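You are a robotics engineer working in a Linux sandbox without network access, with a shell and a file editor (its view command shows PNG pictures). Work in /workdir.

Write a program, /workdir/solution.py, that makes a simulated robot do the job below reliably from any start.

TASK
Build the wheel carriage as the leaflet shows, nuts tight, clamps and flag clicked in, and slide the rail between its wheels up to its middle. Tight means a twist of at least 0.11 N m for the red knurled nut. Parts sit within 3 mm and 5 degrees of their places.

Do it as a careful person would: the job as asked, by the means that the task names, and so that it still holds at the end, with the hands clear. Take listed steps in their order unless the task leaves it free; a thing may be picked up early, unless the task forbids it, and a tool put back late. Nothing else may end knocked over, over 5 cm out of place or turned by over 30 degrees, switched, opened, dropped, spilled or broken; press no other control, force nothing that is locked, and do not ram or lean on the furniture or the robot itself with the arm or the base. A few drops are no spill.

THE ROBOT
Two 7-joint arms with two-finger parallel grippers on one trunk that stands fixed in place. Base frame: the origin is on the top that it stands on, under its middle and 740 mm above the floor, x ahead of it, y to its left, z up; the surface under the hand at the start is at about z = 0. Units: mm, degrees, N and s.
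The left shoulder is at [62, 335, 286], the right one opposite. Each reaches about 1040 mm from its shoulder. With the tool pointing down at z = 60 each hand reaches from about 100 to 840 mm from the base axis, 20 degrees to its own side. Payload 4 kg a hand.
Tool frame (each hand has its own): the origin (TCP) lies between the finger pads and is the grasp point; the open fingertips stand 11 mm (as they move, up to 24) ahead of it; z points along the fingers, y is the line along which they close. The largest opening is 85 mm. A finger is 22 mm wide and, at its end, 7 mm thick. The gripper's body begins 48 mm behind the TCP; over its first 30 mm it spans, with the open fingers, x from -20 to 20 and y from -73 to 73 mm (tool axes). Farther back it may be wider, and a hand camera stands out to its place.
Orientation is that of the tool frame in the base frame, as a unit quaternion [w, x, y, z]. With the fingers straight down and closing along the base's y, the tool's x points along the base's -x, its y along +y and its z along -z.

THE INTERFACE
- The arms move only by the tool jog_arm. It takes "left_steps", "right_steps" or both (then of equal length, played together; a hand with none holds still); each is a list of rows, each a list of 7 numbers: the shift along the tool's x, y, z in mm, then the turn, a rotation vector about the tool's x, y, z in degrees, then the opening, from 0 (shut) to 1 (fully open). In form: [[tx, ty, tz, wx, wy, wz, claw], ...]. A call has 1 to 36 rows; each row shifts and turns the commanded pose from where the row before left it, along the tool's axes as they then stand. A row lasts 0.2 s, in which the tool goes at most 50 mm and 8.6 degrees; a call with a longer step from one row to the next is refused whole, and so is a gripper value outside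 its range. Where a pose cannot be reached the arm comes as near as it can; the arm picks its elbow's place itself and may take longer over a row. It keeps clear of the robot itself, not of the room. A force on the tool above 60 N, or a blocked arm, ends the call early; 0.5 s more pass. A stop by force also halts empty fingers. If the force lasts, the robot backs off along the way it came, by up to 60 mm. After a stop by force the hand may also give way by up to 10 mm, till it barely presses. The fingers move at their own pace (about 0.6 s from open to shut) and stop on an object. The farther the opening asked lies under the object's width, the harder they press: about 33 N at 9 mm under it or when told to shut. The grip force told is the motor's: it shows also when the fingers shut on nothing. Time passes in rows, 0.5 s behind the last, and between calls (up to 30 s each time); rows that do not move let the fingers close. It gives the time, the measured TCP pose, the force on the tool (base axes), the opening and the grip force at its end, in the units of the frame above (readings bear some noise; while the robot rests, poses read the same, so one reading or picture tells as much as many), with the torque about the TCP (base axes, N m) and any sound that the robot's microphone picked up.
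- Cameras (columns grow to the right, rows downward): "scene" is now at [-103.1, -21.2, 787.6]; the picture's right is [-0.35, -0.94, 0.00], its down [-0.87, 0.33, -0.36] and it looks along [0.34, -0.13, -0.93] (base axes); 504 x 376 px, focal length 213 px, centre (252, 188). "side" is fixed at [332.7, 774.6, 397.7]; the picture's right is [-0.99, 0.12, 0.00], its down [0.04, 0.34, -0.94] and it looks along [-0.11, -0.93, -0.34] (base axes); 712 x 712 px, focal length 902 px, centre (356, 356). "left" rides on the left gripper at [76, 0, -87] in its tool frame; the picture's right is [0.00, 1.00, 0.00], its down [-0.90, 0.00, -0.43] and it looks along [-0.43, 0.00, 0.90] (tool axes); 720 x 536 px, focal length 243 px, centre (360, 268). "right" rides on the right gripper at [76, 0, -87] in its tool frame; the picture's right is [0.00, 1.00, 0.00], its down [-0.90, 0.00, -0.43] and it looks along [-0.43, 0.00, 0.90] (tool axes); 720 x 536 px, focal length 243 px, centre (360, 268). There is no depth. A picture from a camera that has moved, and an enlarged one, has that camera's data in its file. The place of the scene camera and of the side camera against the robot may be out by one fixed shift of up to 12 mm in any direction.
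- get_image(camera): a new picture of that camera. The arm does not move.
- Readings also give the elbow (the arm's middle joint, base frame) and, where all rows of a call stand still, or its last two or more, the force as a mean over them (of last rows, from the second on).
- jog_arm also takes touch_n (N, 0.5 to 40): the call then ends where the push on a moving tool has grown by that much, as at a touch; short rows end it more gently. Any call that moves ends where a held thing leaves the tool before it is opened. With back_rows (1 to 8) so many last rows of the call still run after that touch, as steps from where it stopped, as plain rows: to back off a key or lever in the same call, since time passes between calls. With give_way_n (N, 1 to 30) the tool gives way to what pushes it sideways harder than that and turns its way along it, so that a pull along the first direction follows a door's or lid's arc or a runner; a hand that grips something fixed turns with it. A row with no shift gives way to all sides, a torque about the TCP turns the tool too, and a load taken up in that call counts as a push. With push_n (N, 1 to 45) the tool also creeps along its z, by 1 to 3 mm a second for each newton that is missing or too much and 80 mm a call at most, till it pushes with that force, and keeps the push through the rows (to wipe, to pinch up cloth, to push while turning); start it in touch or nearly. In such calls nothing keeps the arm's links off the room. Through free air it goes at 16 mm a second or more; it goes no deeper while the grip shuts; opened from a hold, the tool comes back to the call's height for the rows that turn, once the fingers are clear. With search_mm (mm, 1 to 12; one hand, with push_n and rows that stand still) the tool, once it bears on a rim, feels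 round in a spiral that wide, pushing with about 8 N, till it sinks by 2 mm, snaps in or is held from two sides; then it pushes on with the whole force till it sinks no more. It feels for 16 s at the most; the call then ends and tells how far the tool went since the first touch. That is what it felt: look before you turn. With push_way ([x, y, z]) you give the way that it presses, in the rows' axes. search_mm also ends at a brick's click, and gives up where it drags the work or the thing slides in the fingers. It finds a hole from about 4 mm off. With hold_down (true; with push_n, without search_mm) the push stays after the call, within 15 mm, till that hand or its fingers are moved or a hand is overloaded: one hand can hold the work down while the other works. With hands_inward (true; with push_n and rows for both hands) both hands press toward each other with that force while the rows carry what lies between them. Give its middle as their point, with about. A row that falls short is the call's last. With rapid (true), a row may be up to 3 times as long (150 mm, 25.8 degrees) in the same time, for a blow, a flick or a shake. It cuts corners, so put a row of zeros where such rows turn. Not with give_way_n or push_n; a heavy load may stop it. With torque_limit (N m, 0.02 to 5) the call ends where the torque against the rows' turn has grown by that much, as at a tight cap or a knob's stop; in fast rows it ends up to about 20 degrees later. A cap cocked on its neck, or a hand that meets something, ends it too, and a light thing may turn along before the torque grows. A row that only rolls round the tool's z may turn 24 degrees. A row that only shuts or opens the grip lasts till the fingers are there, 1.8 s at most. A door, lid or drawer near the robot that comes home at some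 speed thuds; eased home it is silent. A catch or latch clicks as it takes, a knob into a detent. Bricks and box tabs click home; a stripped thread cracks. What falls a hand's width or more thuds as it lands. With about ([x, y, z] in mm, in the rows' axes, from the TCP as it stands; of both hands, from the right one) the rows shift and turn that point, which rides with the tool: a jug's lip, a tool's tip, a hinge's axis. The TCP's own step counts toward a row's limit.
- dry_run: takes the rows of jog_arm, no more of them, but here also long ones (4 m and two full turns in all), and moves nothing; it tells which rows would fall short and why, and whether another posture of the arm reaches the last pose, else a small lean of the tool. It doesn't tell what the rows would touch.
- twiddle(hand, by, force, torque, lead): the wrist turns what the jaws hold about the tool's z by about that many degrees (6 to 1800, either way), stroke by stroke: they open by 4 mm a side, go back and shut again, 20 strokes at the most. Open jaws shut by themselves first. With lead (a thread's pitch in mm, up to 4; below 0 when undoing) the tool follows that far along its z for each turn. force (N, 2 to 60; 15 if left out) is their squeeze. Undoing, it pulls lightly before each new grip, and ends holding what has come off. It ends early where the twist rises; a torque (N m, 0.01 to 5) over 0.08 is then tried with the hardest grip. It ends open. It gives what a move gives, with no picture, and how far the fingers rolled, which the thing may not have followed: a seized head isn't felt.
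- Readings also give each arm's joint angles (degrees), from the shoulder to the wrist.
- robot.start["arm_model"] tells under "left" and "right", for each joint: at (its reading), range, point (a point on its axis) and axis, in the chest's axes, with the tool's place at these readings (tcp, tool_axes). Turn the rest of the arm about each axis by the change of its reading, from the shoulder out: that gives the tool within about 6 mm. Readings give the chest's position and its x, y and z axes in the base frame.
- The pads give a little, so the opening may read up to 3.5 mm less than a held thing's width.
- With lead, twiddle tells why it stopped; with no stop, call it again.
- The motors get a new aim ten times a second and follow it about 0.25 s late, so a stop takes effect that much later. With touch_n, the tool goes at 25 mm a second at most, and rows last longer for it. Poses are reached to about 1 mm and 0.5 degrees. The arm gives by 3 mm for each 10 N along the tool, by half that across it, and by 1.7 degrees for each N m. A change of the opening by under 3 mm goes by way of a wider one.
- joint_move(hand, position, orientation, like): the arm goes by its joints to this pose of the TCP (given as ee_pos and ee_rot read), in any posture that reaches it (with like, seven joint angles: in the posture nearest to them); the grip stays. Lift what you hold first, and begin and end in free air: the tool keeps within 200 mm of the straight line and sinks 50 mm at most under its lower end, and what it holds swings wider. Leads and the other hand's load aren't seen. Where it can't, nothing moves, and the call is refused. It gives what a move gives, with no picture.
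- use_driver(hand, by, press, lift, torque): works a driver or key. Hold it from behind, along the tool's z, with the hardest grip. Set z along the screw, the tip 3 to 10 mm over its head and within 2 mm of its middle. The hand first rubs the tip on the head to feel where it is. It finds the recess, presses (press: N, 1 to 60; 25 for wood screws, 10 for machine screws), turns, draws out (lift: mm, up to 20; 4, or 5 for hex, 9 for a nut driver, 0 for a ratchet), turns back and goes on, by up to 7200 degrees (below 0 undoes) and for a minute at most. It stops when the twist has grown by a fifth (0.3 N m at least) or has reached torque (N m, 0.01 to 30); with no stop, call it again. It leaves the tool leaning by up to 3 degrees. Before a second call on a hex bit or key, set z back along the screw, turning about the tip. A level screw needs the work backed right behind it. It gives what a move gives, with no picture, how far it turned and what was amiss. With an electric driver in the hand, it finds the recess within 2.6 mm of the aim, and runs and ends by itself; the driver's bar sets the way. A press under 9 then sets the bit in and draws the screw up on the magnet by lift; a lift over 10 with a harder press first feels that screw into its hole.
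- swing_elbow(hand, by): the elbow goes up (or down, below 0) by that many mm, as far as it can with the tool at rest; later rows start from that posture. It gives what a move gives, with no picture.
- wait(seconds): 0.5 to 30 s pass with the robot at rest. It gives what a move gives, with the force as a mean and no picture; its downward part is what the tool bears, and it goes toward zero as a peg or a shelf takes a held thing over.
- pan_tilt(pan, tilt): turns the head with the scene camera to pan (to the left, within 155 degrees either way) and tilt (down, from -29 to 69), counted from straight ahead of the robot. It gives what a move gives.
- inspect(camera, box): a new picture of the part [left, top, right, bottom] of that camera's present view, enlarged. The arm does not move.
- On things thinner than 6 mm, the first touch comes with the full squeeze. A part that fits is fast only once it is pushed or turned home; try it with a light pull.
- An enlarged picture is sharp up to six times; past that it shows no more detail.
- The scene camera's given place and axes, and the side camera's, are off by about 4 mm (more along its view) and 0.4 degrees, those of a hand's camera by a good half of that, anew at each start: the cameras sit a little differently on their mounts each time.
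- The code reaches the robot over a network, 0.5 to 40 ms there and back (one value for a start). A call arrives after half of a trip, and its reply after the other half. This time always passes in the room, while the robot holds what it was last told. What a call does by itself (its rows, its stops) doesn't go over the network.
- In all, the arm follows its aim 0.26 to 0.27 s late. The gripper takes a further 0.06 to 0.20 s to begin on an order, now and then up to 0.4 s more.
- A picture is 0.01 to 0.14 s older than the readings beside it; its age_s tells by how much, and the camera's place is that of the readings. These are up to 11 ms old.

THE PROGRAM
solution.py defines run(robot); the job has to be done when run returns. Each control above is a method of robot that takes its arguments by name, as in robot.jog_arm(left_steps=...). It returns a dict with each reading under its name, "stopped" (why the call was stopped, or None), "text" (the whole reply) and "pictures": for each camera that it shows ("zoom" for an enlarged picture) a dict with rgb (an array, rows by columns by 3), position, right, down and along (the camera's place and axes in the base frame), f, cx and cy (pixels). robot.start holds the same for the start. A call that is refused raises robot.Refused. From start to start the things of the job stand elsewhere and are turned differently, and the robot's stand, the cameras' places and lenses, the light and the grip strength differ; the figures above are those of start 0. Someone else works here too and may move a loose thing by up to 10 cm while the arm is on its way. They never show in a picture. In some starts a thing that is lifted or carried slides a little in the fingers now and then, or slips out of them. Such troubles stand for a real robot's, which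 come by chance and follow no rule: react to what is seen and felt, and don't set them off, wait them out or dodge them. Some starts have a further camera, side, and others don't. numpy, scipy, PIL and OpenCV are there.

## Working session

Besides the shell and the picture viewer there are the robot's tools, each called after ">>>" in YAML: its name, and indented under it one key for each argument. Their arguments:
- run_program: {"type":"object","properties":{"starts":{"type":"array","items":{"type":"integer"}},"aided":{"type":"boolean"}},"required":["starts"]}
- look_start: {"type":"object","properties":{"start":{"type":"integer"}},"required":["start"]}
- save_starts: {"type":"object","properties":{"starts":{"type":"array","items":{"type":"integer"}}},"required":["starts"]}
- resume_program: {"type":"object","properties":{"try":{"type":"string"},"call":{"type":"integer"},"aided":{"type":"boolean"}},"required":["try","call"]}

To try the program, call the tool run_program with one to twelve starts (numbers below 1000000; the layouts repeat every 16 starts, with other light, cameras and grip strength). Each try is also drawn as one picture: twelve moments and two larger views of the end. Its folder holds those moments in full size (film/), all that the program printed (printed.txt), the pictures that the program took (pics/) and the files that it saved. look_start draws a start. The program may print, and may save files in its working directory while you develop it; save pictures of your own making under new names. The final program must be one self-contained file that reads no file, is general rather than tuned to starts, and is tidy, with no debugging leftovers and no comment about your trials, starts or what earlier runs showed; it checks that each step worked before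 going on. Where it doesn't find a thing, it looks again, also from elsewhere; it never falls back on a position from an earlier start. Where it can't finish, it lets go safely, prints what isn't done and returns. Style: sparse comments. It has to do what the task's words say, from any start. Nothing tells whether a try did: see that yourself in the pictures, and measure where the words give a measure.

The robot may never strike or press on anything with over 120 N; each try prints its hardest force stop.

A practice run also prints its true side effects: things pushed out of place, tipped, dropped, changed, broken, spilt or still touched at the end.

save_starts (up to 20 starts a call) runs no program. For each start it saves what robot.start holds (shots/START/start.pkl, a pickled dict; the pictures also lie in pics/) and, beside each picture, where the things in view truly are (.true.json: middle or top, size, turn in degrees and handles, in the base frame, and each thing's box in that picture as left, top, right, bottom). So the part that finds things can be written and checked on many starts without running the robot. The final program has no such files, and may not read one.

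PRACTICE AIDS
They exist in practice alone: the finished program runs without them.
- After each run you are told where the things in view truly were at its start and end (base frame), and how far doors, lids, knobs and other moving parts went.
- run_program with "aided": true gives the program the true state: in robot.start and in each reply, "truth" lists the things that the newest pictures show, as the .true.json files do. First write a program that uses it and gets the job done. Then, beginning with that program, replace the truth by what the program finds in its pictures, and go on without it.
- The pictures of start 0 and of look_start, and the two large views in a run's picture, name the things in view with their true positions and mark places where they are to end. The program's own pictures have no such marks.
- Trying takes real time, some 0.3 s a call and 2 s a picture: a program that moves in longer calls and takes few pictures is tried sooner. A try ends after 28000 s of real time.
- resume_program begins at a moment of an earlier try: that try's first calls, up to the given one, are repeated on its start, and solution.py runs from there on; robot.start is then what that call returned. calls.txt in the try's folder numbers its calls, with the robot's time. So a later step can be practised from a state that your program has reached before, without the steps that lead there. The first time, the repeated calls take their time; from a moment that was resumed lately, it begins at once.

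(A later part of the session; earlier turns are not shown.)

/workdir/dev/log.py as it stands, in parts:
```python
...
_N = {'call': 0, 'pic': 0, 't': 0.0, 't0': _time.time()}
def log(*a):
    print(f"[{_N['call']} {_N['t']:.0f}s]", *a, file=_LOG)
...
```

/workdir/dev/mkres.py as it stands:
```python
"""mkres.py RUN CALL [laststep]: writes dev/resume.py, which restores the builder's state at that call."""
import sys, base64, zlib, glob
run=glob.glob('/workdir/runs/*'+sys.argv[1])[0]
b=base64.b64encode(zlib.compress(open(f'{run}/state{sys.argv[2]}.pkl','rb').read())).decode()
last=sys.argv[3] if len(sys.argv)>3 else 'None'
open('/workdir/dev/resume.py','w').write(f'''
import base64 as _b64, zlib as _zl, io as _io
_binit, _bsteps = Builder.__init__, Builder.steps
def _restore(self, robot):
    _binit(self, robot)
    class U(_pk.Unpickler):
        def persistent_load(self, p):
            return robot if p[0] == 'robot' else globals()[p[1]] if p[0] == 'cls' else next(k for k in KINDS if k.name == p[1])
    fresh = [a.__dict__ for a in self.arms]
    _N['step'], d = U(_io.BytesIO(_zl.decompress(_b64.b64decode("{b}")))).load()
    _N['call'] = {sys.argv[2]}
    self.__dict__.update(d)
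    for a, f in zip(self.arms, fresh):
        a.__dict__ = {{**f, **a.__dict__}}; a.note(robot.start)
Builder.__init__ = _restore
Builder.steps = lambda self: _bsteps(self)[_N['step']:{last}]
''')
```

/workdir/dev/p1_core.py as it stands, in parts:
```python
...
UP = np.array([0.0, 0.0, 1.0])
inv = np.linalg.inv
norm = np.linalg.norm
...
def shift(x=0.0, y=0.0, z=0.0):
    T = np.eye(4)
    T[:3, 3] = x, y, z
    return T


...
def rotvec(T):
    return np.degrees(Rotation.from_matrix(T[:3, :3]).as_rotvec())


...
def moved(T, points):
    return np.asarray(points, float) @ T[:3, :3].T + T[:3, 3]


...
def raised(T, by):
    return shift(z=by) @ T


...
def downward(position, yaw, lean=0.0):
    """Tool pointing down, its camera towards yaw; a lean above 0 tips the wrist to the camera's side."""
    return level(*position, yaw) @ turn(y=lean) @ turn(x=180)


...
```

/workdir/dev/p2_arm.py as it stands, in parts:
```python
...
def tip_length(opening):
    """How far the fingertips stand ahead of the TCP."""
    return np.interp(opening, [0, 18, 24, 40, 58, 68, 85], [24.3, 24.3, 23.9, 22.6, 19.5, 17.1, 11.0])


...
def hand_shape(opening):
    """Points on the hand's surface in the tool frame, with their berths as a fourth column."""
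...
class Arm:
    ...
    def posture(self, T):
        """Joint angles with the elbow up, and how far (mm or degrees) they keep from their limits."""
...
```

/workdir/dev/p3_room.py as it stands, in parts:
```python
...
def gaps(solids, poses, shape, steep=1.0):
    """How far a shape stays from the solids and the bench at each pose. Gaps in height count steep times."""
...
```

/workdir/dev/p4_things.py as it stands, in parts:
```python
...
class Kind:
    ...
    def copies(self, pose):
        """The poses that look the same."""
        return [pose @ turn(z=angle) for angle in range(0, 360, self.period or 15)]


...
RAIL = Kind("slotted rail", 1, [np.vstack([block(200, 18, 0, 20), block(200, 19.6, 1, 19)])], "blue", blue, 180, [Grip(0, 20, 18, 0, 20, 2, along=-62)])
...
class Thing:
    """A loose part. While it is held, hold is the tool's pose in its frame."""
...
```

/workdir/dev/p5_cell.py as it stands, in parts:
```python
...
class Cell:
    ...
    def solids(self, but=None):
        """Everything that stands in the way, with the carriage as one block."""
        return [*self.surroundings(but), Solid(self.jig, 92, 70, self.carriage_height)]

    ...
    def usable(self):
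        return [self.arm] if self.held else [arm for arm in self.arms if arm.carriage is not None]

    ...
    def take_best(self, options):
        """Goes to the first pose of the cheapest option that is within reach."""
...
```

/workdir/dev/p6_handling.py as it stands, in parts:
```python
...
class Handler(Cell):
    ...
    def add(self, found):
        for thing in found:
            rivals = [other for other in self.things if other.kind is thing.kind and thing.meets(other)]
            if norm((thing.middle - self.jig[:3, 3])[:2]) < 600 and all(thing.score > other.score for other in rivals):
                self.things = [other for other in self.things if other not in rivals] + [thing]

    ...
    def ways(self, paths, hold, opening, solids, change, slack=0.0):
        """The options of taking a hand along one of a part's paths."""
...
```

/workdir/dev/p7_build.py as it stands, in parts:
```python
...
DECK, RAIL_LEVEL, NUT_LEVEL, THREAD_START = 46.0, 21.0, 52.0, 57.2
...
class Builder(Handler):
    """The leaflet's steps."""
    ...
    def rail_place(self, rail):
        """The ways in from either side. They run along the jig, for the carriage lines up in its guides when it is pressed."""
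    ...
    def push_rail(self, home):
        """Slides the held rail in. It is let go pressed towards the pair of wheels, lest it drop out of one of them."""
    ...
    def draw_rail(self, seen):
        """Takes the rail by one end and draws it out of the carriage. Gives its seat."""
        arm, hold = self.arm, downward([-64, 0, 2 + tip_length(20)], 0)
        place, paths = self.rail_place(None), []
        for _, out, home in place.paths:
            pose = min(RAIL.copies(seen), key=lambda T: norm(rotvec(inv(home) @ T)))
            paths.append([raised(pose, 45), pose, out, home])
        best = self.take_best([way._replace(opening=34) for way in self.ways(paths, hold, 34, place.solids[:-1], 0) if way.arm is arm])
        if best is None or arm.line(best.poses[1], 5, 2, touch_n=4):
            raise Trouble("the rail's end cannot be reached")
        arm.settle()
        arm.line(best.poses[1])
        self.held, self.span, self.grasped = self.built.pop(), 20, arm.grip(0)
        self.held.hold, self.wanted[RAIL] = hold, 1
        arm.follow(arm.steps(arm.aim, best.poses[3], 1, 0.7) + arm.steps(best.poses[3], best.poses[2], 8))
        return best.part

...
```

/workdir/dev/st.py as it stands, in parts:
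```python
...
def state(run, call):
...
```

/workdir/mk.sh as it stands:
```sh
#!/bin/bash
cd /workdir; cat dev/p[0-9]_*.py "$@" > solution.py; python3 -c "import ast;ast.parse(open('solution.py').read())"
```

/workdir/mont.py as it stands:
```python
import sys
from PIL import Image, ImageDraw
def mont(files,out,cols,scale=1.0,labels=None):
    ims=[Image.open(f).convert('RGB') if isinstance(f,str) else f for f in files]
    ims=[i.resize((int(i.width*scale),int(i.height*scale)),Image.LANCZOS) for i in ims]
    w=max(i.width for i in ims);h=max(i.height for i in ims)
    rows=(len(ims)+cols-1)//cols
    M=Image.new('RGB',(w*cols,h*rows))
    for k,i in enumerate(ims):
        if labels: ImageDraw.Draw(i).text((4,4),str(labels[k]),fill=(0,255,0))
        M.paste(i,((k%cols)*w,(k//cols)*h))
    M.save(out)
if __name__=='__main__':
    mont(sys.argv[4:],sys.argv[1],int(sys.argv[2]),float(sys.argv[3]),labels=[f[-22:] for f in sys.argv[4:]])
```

View /workdir/seq044_222.png

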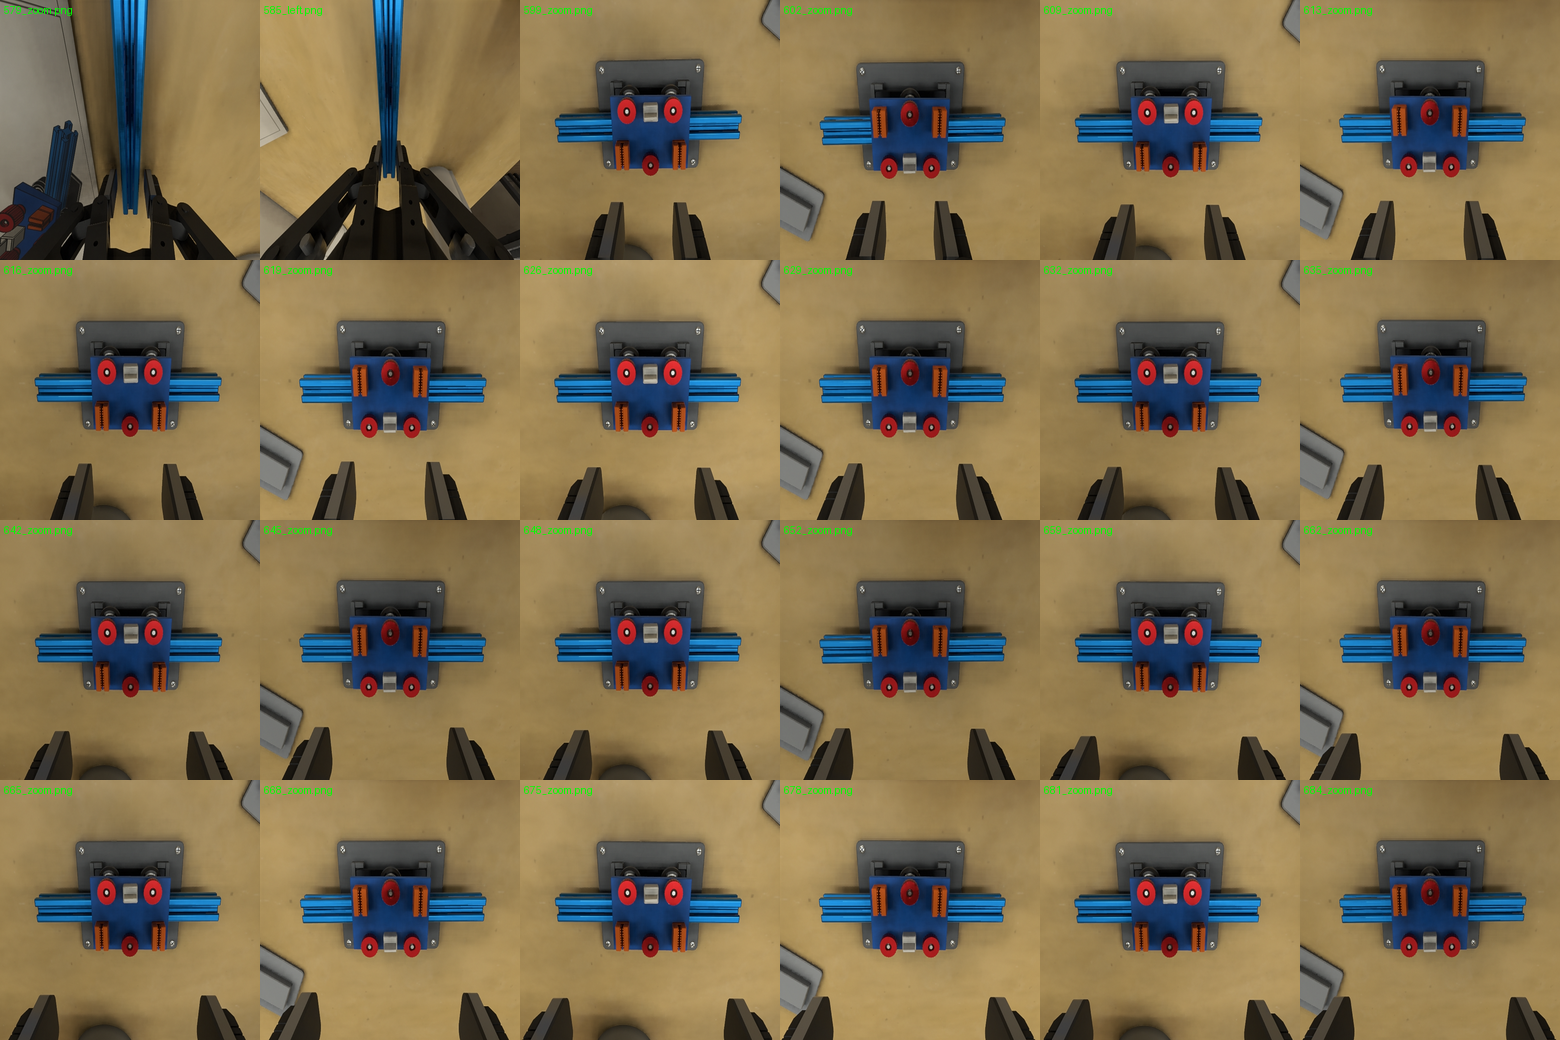

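```bash
cd /workdir && for d in runs/0{2,3,4}*_start*; do s=${d##*start}; if [ $((s%16)) = 14 ]; then echo $d $(ls $d | grep state | sed 's/state//;s/.pkl//' | sort -n | tail -3 | tr '\n' ' '); fi; done; cat dev/st.py; cat dev/log.py | head -70; sed -n '/^def downward/,/^$/p' solution.py
```

```text
runs/026_start62 682 728 730
runs/033_start94 511 542 544
runs/039_start142 78 808 810
runs/043_start206
runs/044_start222
exec(open('/workdir/dev/t_see.py').read().split("if __name__")[0]); exec(open('dev/fake.py').read())
def state(run, call):
    run=glob.glob('runs/*'+run)[0]; r=Fake(int(run.split('start')[1])%16); c=Builder(r)
    class U(pickle.Unpickler):
        def persistent_load(s,p): return r if p[0]=='robot' else globals()[p[1]] if p[0]=='cls' else byname[p[1]]
    fresh=[a.__dict__ for a in c.arms]
    k,d=U(open(f'{run}/state{call}.pkl','rb')).load(); c.__dict__.update(d)
    for a,f in zip(c.arms,fresh): a.__dict__={**f,**a.__dict__}
    return c,fits(run)

# dev logging
import pickle as _pk, time as _time, os as _os, traceback as _tb
np.set_printoptions(precision=1, suppress=True, linewidth=200)
_LOG = open('log.txt', 'w', buffering=1)
_N = {'call': 0, 'pic': 0, 't': 0.0, 't0': _time.time()}
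def log(*a):
    print(f"[{_N['call']} {_N['t']:.0f}s]", *a, file=_LOG)
def keep(name, view, **more):
    d = {k: v for k, v in view.__dict__.items() if k not in ('maps', 'rgb')}
    d['jpg'] = cv2.imencode('.png', view.rgb[..., ::-1])[1]; d.update(more)
    _pk.dump(d, open(name + '.pkl', 'wb'))
class Spy:
    def __init__(self, robot):
        self._r = robot; self.truth = None
    def __getattr__(self, name):
        f = getattr(self._r, name)
        if name in ('start', 'Refused'): return f
        def call(**k):
            _N['call'] += 1
            try: r = f(**k)
            except Exception as e:
                log('REFUSED', name, str(e)[:200]); raise
            _N['t'] = r.get('time_s', _N['t'])
            if r.get('truth'): self.truth = r['truth']['things'] if isinstance(r['truth'], dict) else r['truth']
            t = r['text']
            if name == 'dry_run':
                if 'would fall short' in t: log('dry', list(k)[0], t[:260].replace('\n', ' '))
            else:
                extra = [l for l in t.split('\n') if l and not l.startswith(('left_', 'right_', 'chest', 'head', 'time_s', 'left joints', 'right joints'))]
                extra = [l for l in extra if "row's line" not in l]
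                if extra and name not in ('inspect', 'get_image'): log(name, ' | '.join(extra)[:300])
            return r
        return call
def _traced(cls, name, after):
    f = getattr(cls, name)
    def g(self, *a, **k):
        r = f(self, *a, **k); after(self, r, *a, **k); return r
    setattr(cls, name, g)
def _pic(arm, view, *a, **k):
    _N['pic'] += 1; keep(f"v{_N['pic']:03d}", view, truth=arm.robot.truth, width=arm.width, side=arm.side, call=_N['call']); view.name = f"v{_N['pic']:03d}"
_traced(Arm, 'picture', _pic)
def ps(T):
    s, y = swing_and_yaw(T); return f"{T[:3,3]} yaw {y:.0f} swing {norm(s):.0f}"
def _go(cell, r, goal, then=(), arm=None):
    a = arm or cell.arm
    log('go', a.side, ps(goal), r, 'off', a.pose[:3,3]-goal[:3,3], 'J', a.joints.round().astype(int))
_traced(Cell, 'go', _go)
def downward(position, yaw, lean=0.0):
    """Tool pointing down, its camera towards yaw; a lean above 0 tips the wrist to the camera's side."""
    return level(*position, yaw) @ turn(y=lean) @ turn(x=180)
```

```bash
cd /workdir && cat > dev/t_draw.py <<'E'
exec(open('/workdir/dev/st.py').read())
c,_=state('033_start94',511)
print(c.arm.side,[ (a.side,a.carriage is not None) for a in c.arms],c.wanted[RAIL],len(c.built))
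c.wanted[RAIL]=0; c.things=[]; c.built.append(Thing(RAIL,shift(0,0,21)))
for arm in c.arms:
    c.arm=arm
    seen=arm.carriage@shift(2.5,0,21)
    place=c.rail_place(None)
    for _,out,home in place.paths:
        pose=min(RAIL.copies(seen),key=lambda T:norm(rotvec(inv(home)@T)))
        for yaw in (0,180):
          for lean in (0,-20,20):
            hold=downward([-64,0,2+tip_length(20)],yaw,lean)
            path=[raised(pose,45),pose,out,home]
            print(arm.side,out[:2,3].round(),yaw,lean,[round(arm.posture(T@hold)[1]) for T in path],gaps(place.solids[:-1],[T@hold for T in path],hand_shape(34),9).round(1))
print(RAIL.grips)
E
python dev/t_draw.py
```

```text
left [('right', True), ('left', True)] 1 16
right [196. 111.] 0 0 [7, 7, 0, 6] [29.   9.5 40.  12.2]
right [196. 111.] 0 -20 [-2, -3, -4, -3] [23.8  8.8 22.9 11. ]
right [196. 111.] 0 20 [51, 15, 33, 15] [23.1 -3.2 40.  -0.6]
right [196. 111.] 180 0 [69, 69, 63, 69] [29.   9.5 40.  12.2]
right [196. 111.] 180 -20 [51, 39, 67, 41] [23.1 -3.2 40.  -0.6]
right [196. 111.] 180 20 [51, 57, 35, 57] [23.8  8.8 22.9 11. ]
right [ 195. -193.] 0 0 [40, 25, -77, 26] [29.  14.5 22.8 11.8]
right [ 195. -193.] 0 -20 [-41, -58, -98, -58] [28.8 13.8  9.  11.4]
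right [ 195. -193.] 0 20 [64, 70, -16, 70] [28.1  1.8 34.3 -1. ]
right [ 195. -193.] 180 0 [17, 17, -77, 16] [29.  14.5 22.8 11.8]
right [ 195. -193.] 180 -20 [0, -2, -16, -3] [28.1  1.8 31.4 -1. ]
right [ 195. -193.] 180 20 [-41, -58, -98, -58] [28.8 13.8  9.  11.4]
left [195. 112.] 0 0 [71, 71, -29, 72] [29.   9.5 40.  12.2]
left [195. 112.] 0 -20 [15, 2, -93, 1] [23.8  8.8 21.8 11. ]
left [195. 112.] 0 20 [55, 62, 52, 63] [23.1 -3.2 40.  -0.6]
left [195. 112.] 180 0 [8, 8, -29, 9] [29.   9.5 40.  12.2]
left [195. 112.] 180 -20 [-2, -3, -4, -3] [23.1 -3.2 40.  -0.6]
left [195. 112.] 180 20 [15, -3, -93, -3] [23.8  8.8 21.8 11. ]
left [ 194. -192.] 0 0 [2, 2, -2, 2] [29.  14.5 22.1 11.8]
left [ 194. -192.] 0 -20 [-4, -4, -4, -4] [28.8 13.8  8.  11.4]
left [ 194. -192.] 0 20 [38, 70, 14, 70] [28.1  1.8 33.7 -1. ]
left [ 194. -192.] 180 0 [65, 65, 57, 65] [29.  14.5 22.1 11.8]
left [ 194. -192.] 180 -20 [70, 70, 64, 70] [28.1  1.8 30.5 -1. ]
left [ 194. -192.] 180 20 [40, 46, 18, 46] [28.8 13.8  8.  11.4]
[Grip(direction=0, width=20, length=18, low=0, high=20, lowest=2, price=0.0, along=-62)]
```

```bash
cd /workdir && python - <<'E'
p='dev/p7_build.py'; s=open(p).read()
old1='''        arm, hold = self.arm, downward([-64, 0, 2 + tip_length(20)], 0)
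        place, paths = self.rail_place(None), []
'''
new1='''        arm, place, paths, options = self.arm, self.rail_place(None), [], []
'''
old2='''        best = self.take_best([way._replace(opening=34) for way in self.ways(paths, hold, 34, place.solids[:-1], 0) if way.arm is arm])
'''
new2='''        for lean in (0, 11, -11, 22, -22):
            hold = shift(-64 - max(lean, 0) / 5, 0, 2 + abs(lean) / 5) @ downward([0, 0, 0], 0, lean) @ shift(0, 0, -tip_length(20))
            options += [way._replace(price=way.price + abs(lean) / 4, opening=34, hold=hold)
                        for way in self.ways(paths, hold, 34, place.solids[:-1], 0) if way.arm is arm]
        best = self.take_best(options)
'''
old3="        self.held.hold, self.wanted[RAIL] = hold, 1\n"
new3="        self.held.hold, self.wanted[RAIL] = best.hold, 1\n"
for o,n in ((old1,new1),(old2,new2),(old3,new3)):
    assert s.count(o)==1; s=s.replace(o,n)
open(p,'w').write(s)
E
cat > dev/t_draw.py <<'E'
exec(open('/workdir/dev/st.py').read())
import os
seen_l=set()
for run in sorted(glob.glob('runs/03[359]_start*')):
    L=int(run.split('start')[1])%16
    calls=sorted(int(os.path.basename(f)[5:-4]) for f in glob.glob(run+'/state*.pkl'))
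    if L in seen_l or not calls: continue
    c,_=state(os.path.basename(run),calls[-1])
    if c.wanted[RAIL]: continue
    seen_l.add(L); used=c.arm.side; out=[]
    for arm in c.usable():
        c.arm=arm; got=[]
        c.take_best=lambda options: got.extend(options)
        try: c.draw_rail(arm.carriage@shift(2.5,0,21))
        except Trouble: pass
        out.append((arm.side,[(round(float(np.degrees(np.arcsin(-o.hold[0,2])))),round(float(o.price),1)) for o in sorted(got,key=lambda o:o.price)[:3]]))
    print(L,used,out)
print(np.allclose(shift(-64,0,2)@downward([0,0,0],0,0)@shift(0,0,-tip_length(20)),downward([-64,0,2+tip_length(20)],0)))
E
cat > dev/force_draw.py <<'E'

_see0 = Builder.see_rail
def _see_off(self):
    T = _see0(self); off = inv(self.arm.carriage) @ T
    log('RAIL', moved(off, RAIL.middle) - RAIL.middle - RAIL_LEVEL * UP, rotvec(off))
    if not _N.get('forced'):
        _N['forced'] = 1; self.push_rail(self.draw_rail(T)); return _see_off(self)
    return T
Builder.see_rail = _see_off
_tb0 = Builder.take_best
def _tb1(self, options):
    b = _tb0(self, options)
    if b is not None and b.hold is not None: log('HOLD', b.arm.side, b.hold[:3, 2] * 100, b.hold[:3, 3])
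    return b
Builder.take_best = _tb1
E
./mk.sh dev/log.py dev/trace.py; timeout 100 python dev/t_draw.py; python dev/mkres.py 033_start94 511; ./mk.sh dev/log.py dev/trace.py dev/force_draw.py dev/resume.py
```

```text
0 left [('right', [(0, 1.8), (11, 3.3), (11, 4.2)]), ('left', [(0, 1.9), (11, 4.0), (11, 4.3)])]
1 right [('right', [(0, 0.2), (0, 1.7), (11, 3.0)]), ('left', [(0, 1.2), (0, 2.0), (11, 3.0)])]
2 left [('right', [(0, 1.8), (11, 3.2), (11, 4.2)]), ('left', [(0, 1.9), (11, 4.0), (11, 4.4)])]
5 left [('right', [(0, 1.8), (11, 3.2), (11, 4.2)]), ('left', [(0, 1.9), (11, 4.0), (11, 4.4)])]
6 right [('right', [(0, 0.9), (0, 1.8), (11, 3.0)]), ('left', [(0, 0.1), (-11, 2.8), (11, 3.1)])]
9 right [('right', [(0, 1.1), (-11, 4.6), (-22, 7.7)]), ('left', [(0, 0.0), (-11, 2.8), (11, 3.0)])]
10 right [('right', [(0, 0.1), (0, 0.3), (-11, 3.0)]), ('left', [(0, 0.0), (-11, 2.8), (11, 3.1)])]
11 left [('right', [(0, 1.7), (11, 3.2), (11, 4.2)]), ('left', [(0, 1.9), (11, 4.0), (11, 4.4)])]
12 right [('right', [(0, 0.3), (0, 2.1), (-11, 4.1)]), ('left', [(0, 0.1), (-11, 2.8), (11, 3.1)])]
13 left [('right', [(11, 4.5), (22, 10.2)]), ('left', [(11, 3.9), (11, 4.8), (22, 8.7)])]
14 left [('right', [(0, 2.0), (11, 4.4), (22, 10.2)]), ('left', [(11, 3.9), (11, 4.7), (22, 8.7)])]
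15 right [('right', [(0, 0.2), (11, 3.0), (-11, 3.0)]), ('left', [(0, 0.1), (0, 0.4), (11, 2.8)])]
4 right [('right', [(0, 0.2), (0, 0.7), (-11, 3.0)]), ('left', [(0, 0.0), (-11, 2.8), (11, 4.0)])]
7 right [('right', [(0, 0.2), (0, 0.5), (-11, 3.0)]), ('left', [(0, 0.1), (-11, 2.8), (11, 3.1)])]
8 left [('right', [(0, 1.7), (11, 3.2), (11, 4.2)]), ('left', [(0, 1.9), (11, 4.0), (11, 4.3)])]
3 right [('right', [(0, 0.6), (0, 1.8), (11, 3.0)]), ('left', [(0, 0.0), (-11, 2.8), (11, 3.1)])]
True
```

>>> resume_program:
  try: "033_start94"
  call: 511
  aided: false

```text
start 94: the program ran to its end; ended at 1304 s after 63 calls; force stops 0; side effects: none; picture: runs/045_start94/film.png
truly, at the start (base frame, mm): round spacer middle [281.0, -52.0, 5.0], turned -170.0 degrees; guide wheel middle [254.0, 66.0, 5.0], turned -87.0 degrees; round spacer middle [204.0, 67.0, 5.0], turned 26.0 degrees; round spacer middle [272.0, -125.0, 5.0], turned 19.0 degrees; guide wheel middle [223.0, 141.0, 5.0], turned 25.0 degrees; round spacer middle [110.0, -105.0, 5.0], turned 77.0 degrees; guide wheel middle [284.0, 167.0, 5.0], turned -56.0 degrees; round spacer middle [148.0, 92.0, 5.0], turned 178.0 degrees; hex spacer middle [63.0, -78.0, 5.0], turned -85.0 degrees; top plate middle [286.0, -208.0, 18.0], turned -119.0 degrees; slotted rail middle [360.0, 30.0, 10.0], turned -90.0 degrees; red knurled nut middle [160.0, -141.0, 6.0], turned -81.0 degrees; red knurled nut middle [147.0, -195.0, 6.0], turned -54.0 degrees; red knurled nut middle [94.0, -142.0, 6.0], turned -98.0 degrees; belt clamp middle [241.0, -257.0, 16.0], turned -119.0 degrees; belt clamp middle [207.0, -284.0, 15.0], turned -31.0 degrees
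truly, at the end (base frame, mm): round spacer middle [217.0, -19.0, 41.0], turned 147.0 degrees; guide wheel middle [174.0, -41.0, 31.0], turned -52.0 degrees; round spacer middle [217.0, -19.0, 21.0], turned 165.0 degrees; round spacer middle [174.0, -41.0, 41.0], turned 50.0 degrees; guide wheel middle [217.0, -63.0, 31.0], turned 39.0 degrees; round spacer middle [217.0, -62.0, 21.0], turned 39.0 degrees; guide wheel middle [217.0, -19.0, 31.0], turned -150.0 degrees; round spacer middle [217.0, -63.0, 41.0], turned -167.0 degrees; hex spacer middle [175.0, -41.0, 21.0], turned -98.0 degrees; top plate middle [196.0, -41.0, 49.0], turned -90.0 degrees; slotted rail middle [196.0, -41.0, 30.0], turned -91.0 degrees; red knurled nut middle [174.0, -40.0, 59.0], turned -80.0 degrees; red knurled nut middle [216.0, -18.0, 59.0], turned -32.0 degrees; red knurled nut middle [216.0, -62.0, 59.0], turned -77.0 degrees; belt clamp middle [182.0, -70.0, 56.0], turned -90.0 degrees; belt clamp middle [182.0, -12.0, 56.0], turned -90.0 degrees
574 calls 1304 s; real 1966 []
```

```bash
cd /workdir && ./mk.sh && cp solution.py final_lean.py && cp final_043.py solution.py && diff final_043.py final_lean.py; grep -n "RAIL\|HOLD\|Trouble\|TROUBLE" runs/045_start94/log.txt | cut -c1-200; uptime; for r in 036 043 044; do stat -c '%y %n' runs/${r}_start*/solution.py | head -1;  stat -c '%y %n' runs/${r}_start*/film.png | sort | tail -1; done; python - <<'E'
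import glob,json,re
from mont import mont
from PIL import Image
def load(s): return sorted(glob.glob(f'runs/044_start{s}/pics/*.png'),key=lambda p:int(p.split('/')[-1].split('_')[0]))
fs=[]
for s in range(212,224):
    im=Image.open([f for f in load(s) if 'zoom' in f][-1]).convert('RGB'); w,h=im.size
    fs.append(im.crop((int(w*.2),int(h*.2),int(w*.8),int(h*.8))).resize((330,330),Image.LANCZOS))
mont(fs,'end044_a.png',4,1.0,list(range(212,224)))
E
```

```text
1950,1951c1950
<         arm, hold = self.arm, downward([-64, 0, 2 + tip_length(20)], 0)
<         place, paths = self.rail_place(None), []
---
>         arm, place, paths, options = self.arm, self.rail_place(None), [], []
1955c1954,1958
<         best = self.take_best([way._replace(opening=34) for way in self.ways(paths, hold, 34, place.solids[:-1], 0) if way.arm is arm])
---
>         for lean in (0, 11, -11, 22, -22):
>             hold = shift(-64 - max(lean, 0) / 5, 0, 2 + abs(lean) / 5) @ downward([0, 0, 0], 0, lean) @ shift(0, 0, -tip_length(20))
>             options += [way._replace(price=way.price + abs(lean) / 4, opening=34, hold=hold)
>                         for way in self.ways(paths, hold, 34, place.solids[:-1], 0) if way.arm is arm]
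>         best = self.take_best(options)
1961c1964
<         self.held.hold, self.wanted[RAIL] = hold, 1
---
>         self.held.hold, self.wanted[RAIL] = best.hold, 1
6:[517 1201s] HOLD left [-19.5  -0.  -98.1] [-58.4   0.   27.8]
21:[542 1243s] RAIL [-1.9  0.7 -2.1] [-0.   0.  -0.4]
24:[545 1247s] HOLD left [-19.1  -0.  -98.2] [-61.6   0.   27.9]
36:[567 1288s] RAIL [-0.6  0.1 -1.3] [-0.   0.6 -0.8]
 17:12:33 up 22:59,  0 users,  load average: 0.03, 0.01, 0.00
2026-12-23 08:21:13.185719754 +0000 runs/036_start114/solution.py
1970-01-01 00:00:00.000000000 +0000 runs/036_start124/film.png
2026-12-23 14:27:16.499162299 +0000 runs/043_start200/solution.py
1970-01-01 00:00:00.000000000 +0000 runs/043_start211/film.png
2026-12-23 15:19:35.677637873 +0000 runs/044_start212/solution.py
1970-01-01 00:00:00.000000000 +0000 runs/044_start223/film.png
```

```bash
cd /workdir && cmp solution.py runs/044_start223/solution.py && echo same && python - <<'E'
import glob,json,re
from mont import mont
from PIL import Image
def load(s): return sorted(glob.glob(f'runs/044_start{s}/pics/*.png'),key=lambda p:int(p.split('/')[-1].split('_')[0]))
def code(f):
    j=json.load(open(f[:-4]+'.json')); z=j['position'][2]
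    return '.' if 'zoom' not in f else 'S' if j['f']<700 and z>230 else 'p' if z<135 else 'e'
ims=[];lb=[]
for s in range(212,224):
    fs=load(s); seq=''.join(map(code,fs)); print(s,seq[24:],repr(open(f'runs/044_start{s}/printed.txt').read()[:40]))
    for m in re.finditer('S+',seq):
        if m.start()>28 and seq[m.start()-1]!='.':
            for f in (fs+fs[-1:]*12)[m.start()-5:m.start()+7]:
                ims.append(Image.open(f).convert('RGB').resize((120,120),Image.LANCZOS)); lb.append(f"{s}/{f.split('/')[-1].split('_')[0]}")
mont(ims,'seq044_events.png',12,1.0,lb)
E
```

```text
same
212 SSeepeepeepeepeepeeSSepeepeepeepeepeepeepeeeepeeeepeeeeepeeepeeepeeep.SS ''
213 Seepeepeepeepeepeepeepeeepeepeepeepeeeeeeeeeeppepeppeeeepeeeeepeeepeeepeeep.SS ''
214 SeepeeSSepeepeepeeepeepeepeepeepeepeepeepeeeeepeeeeepeeeeeepeeepeeepeeep.SS.SS ''
215 SSeepeepeepeepeepeepeepeeepeepeepeepeeeeepeeeepeeSSSSeeeeepeeepeeeeeeep.SS ''
216 SSeepeepeepeepeepeepeepeepeepeepeepeeeepeeeepeeeeepeeepeeepeep.SS ''
217 SSeepeeepeepeepeepeepeeeeeeeepeeepeepeepeeepeeeeSSeeeepeeeeepeeeeeepeeepeeeeeeep.SS ''
218 SSeepeepeepeeSSepeepeepeepeepeeepeepeepeepeeeepeeeeepeeeeeepeeepeeepeeepeeep.SS ''
219 SSeepeepeepeepeepeepeepeepeepeepeepeeeepeeeepeeeeepeeepeeepeeepeeepeep.SS ''
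220 SeepeepeepeepeeSSepeepeepeepeepeepeepeepeeeeepeeeeepeeeeeepeeepeeepeeeeeep.SS ''
221 Seeepeepeepeepeepeepeepeepeepeepeepeeeeeeeepeeeepeeeeepeeepeeppeeep.SS ''
222 Seepeepeepeepeeepeepeepeepeepeepeepeeeepeeeepeeeeepeeepeeepeep.SSSSSSSSSSSSSSSSSSSSSS "Stopped: the rail's end cannot be reache"
223 SeepeepeepeepeeSSepeepeeepeepeepeepeepeepeeeeepeeeepeeeeepeeeeeeepeep.SS ''
```

View /workdir/end044_a.png

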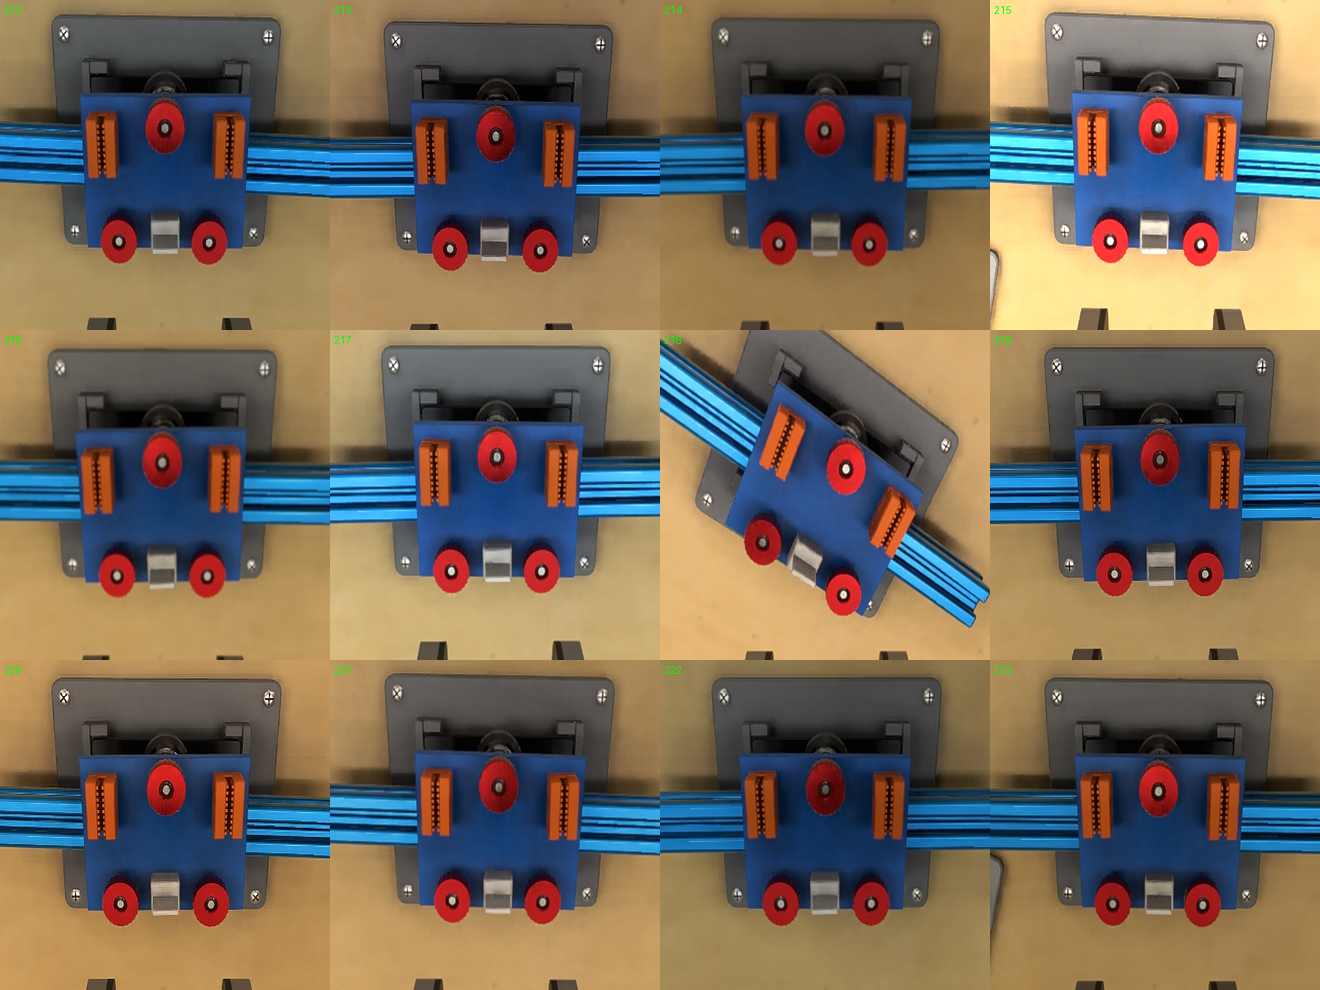

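View /workdir/seq044_events.png

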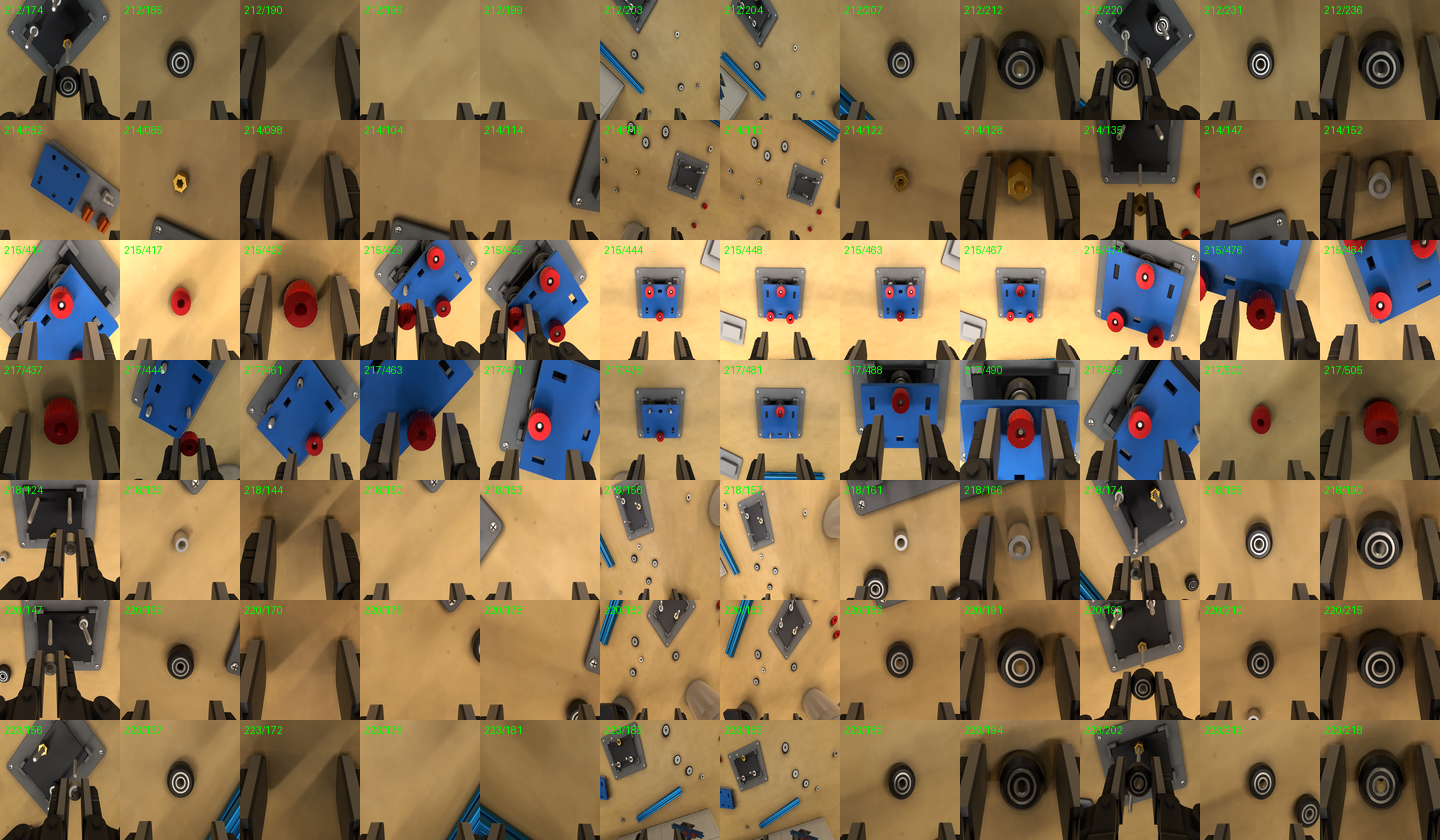

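```bash
cd /workdir && python - <<'E'
import glob
from mont import mont
from PIL import Image
def load(s): return sorted(glob.glob(f'runs/044_start{s}/pics/*.png'),key=lambda p:int(p.split('/')[-1].split('_')[0]))
ims=[];lb=[]
for s,a,n in ((213,55,24),(217,42,24),(221,55,12)):
    for f in load(s)[a:a+n]:
        ims.append(Image.open(f).convert('RGB').resize((130,130),Image.LANCZOS)); lb.append(f"{s}/{f.split('/')[-1].split('_')[0]}")
mont(ims,'seq044_more.png',12,1.0,lb)
E
sed -n 395,440p runs/044_start215/calls.txt | tr '\n' ';'
```

```text
395 841.4 s dry_run;396 843.8 s jog_arm;397 843.8 s inspect;398 843.9 s dry_run;399 849.9 s jog_arm;400 849.9 s inspect;401 851.3 s dry_run;402 854.9 s jog_arm;403 854.9 s dry_run;404 857.6 s jog_arm;405 859.5 s jog_arm;406 860.6 s jog_arm;407 861.7 s jog_arm;408 863.6 s jog_arm;409 880.8 s jog_arm;410 882.3 s jog_arm;411 883.4 s jog_arm;412 886.8 s jog_arm;413 886.9 s dry_run;414 890.4 s jog_arm;415 890.4 s inspect;416 890.5 s dry_run;417 896.4 s jog_arm;418 896.4 s inspect;419 898.8 s jog_arm;420 899.7 s jog_arm;421 899.8 s dry_run;422 901.4 s jog_arm;423 901.4 s dry_run;424 902.5 s jog_arm;425 902.5 s inspect;426 905.3 s jog_arm;427 905.3 s inspect;428 966.0 s twiddle;429 1036.4 s twiddle;430 1086.6 s twiddle;431 1087.9 s jog_arm;432 1089.1 s jog_arm;433 1089.1 s inspect;434 1089.2 s dry_run;435 1092.0 s jog_arm;436 1092.0 s inspect;437 1092.3 s dry_run;438 1095.8 s jog_arm;439 1095.8 s inspect;440 1098.0 s jog_arm;
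```

View /workdir/seq044_more.png

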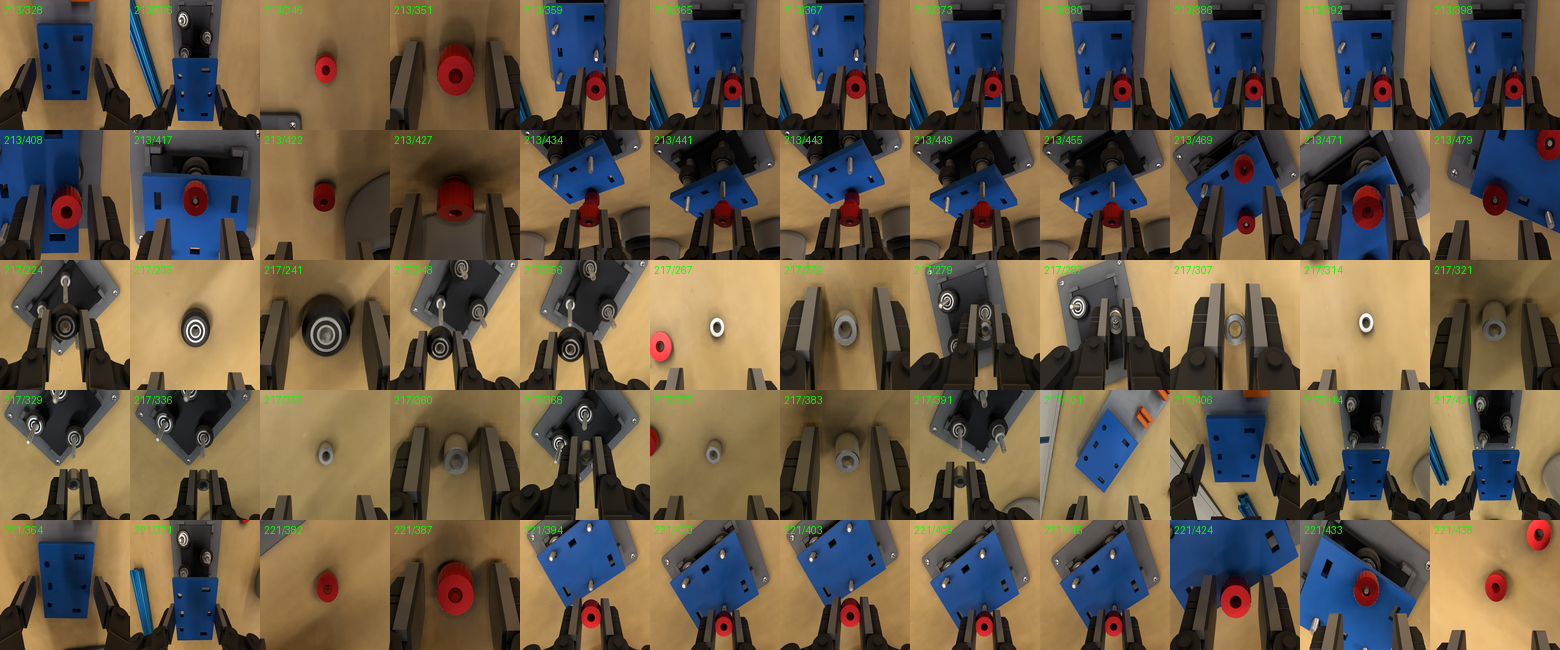

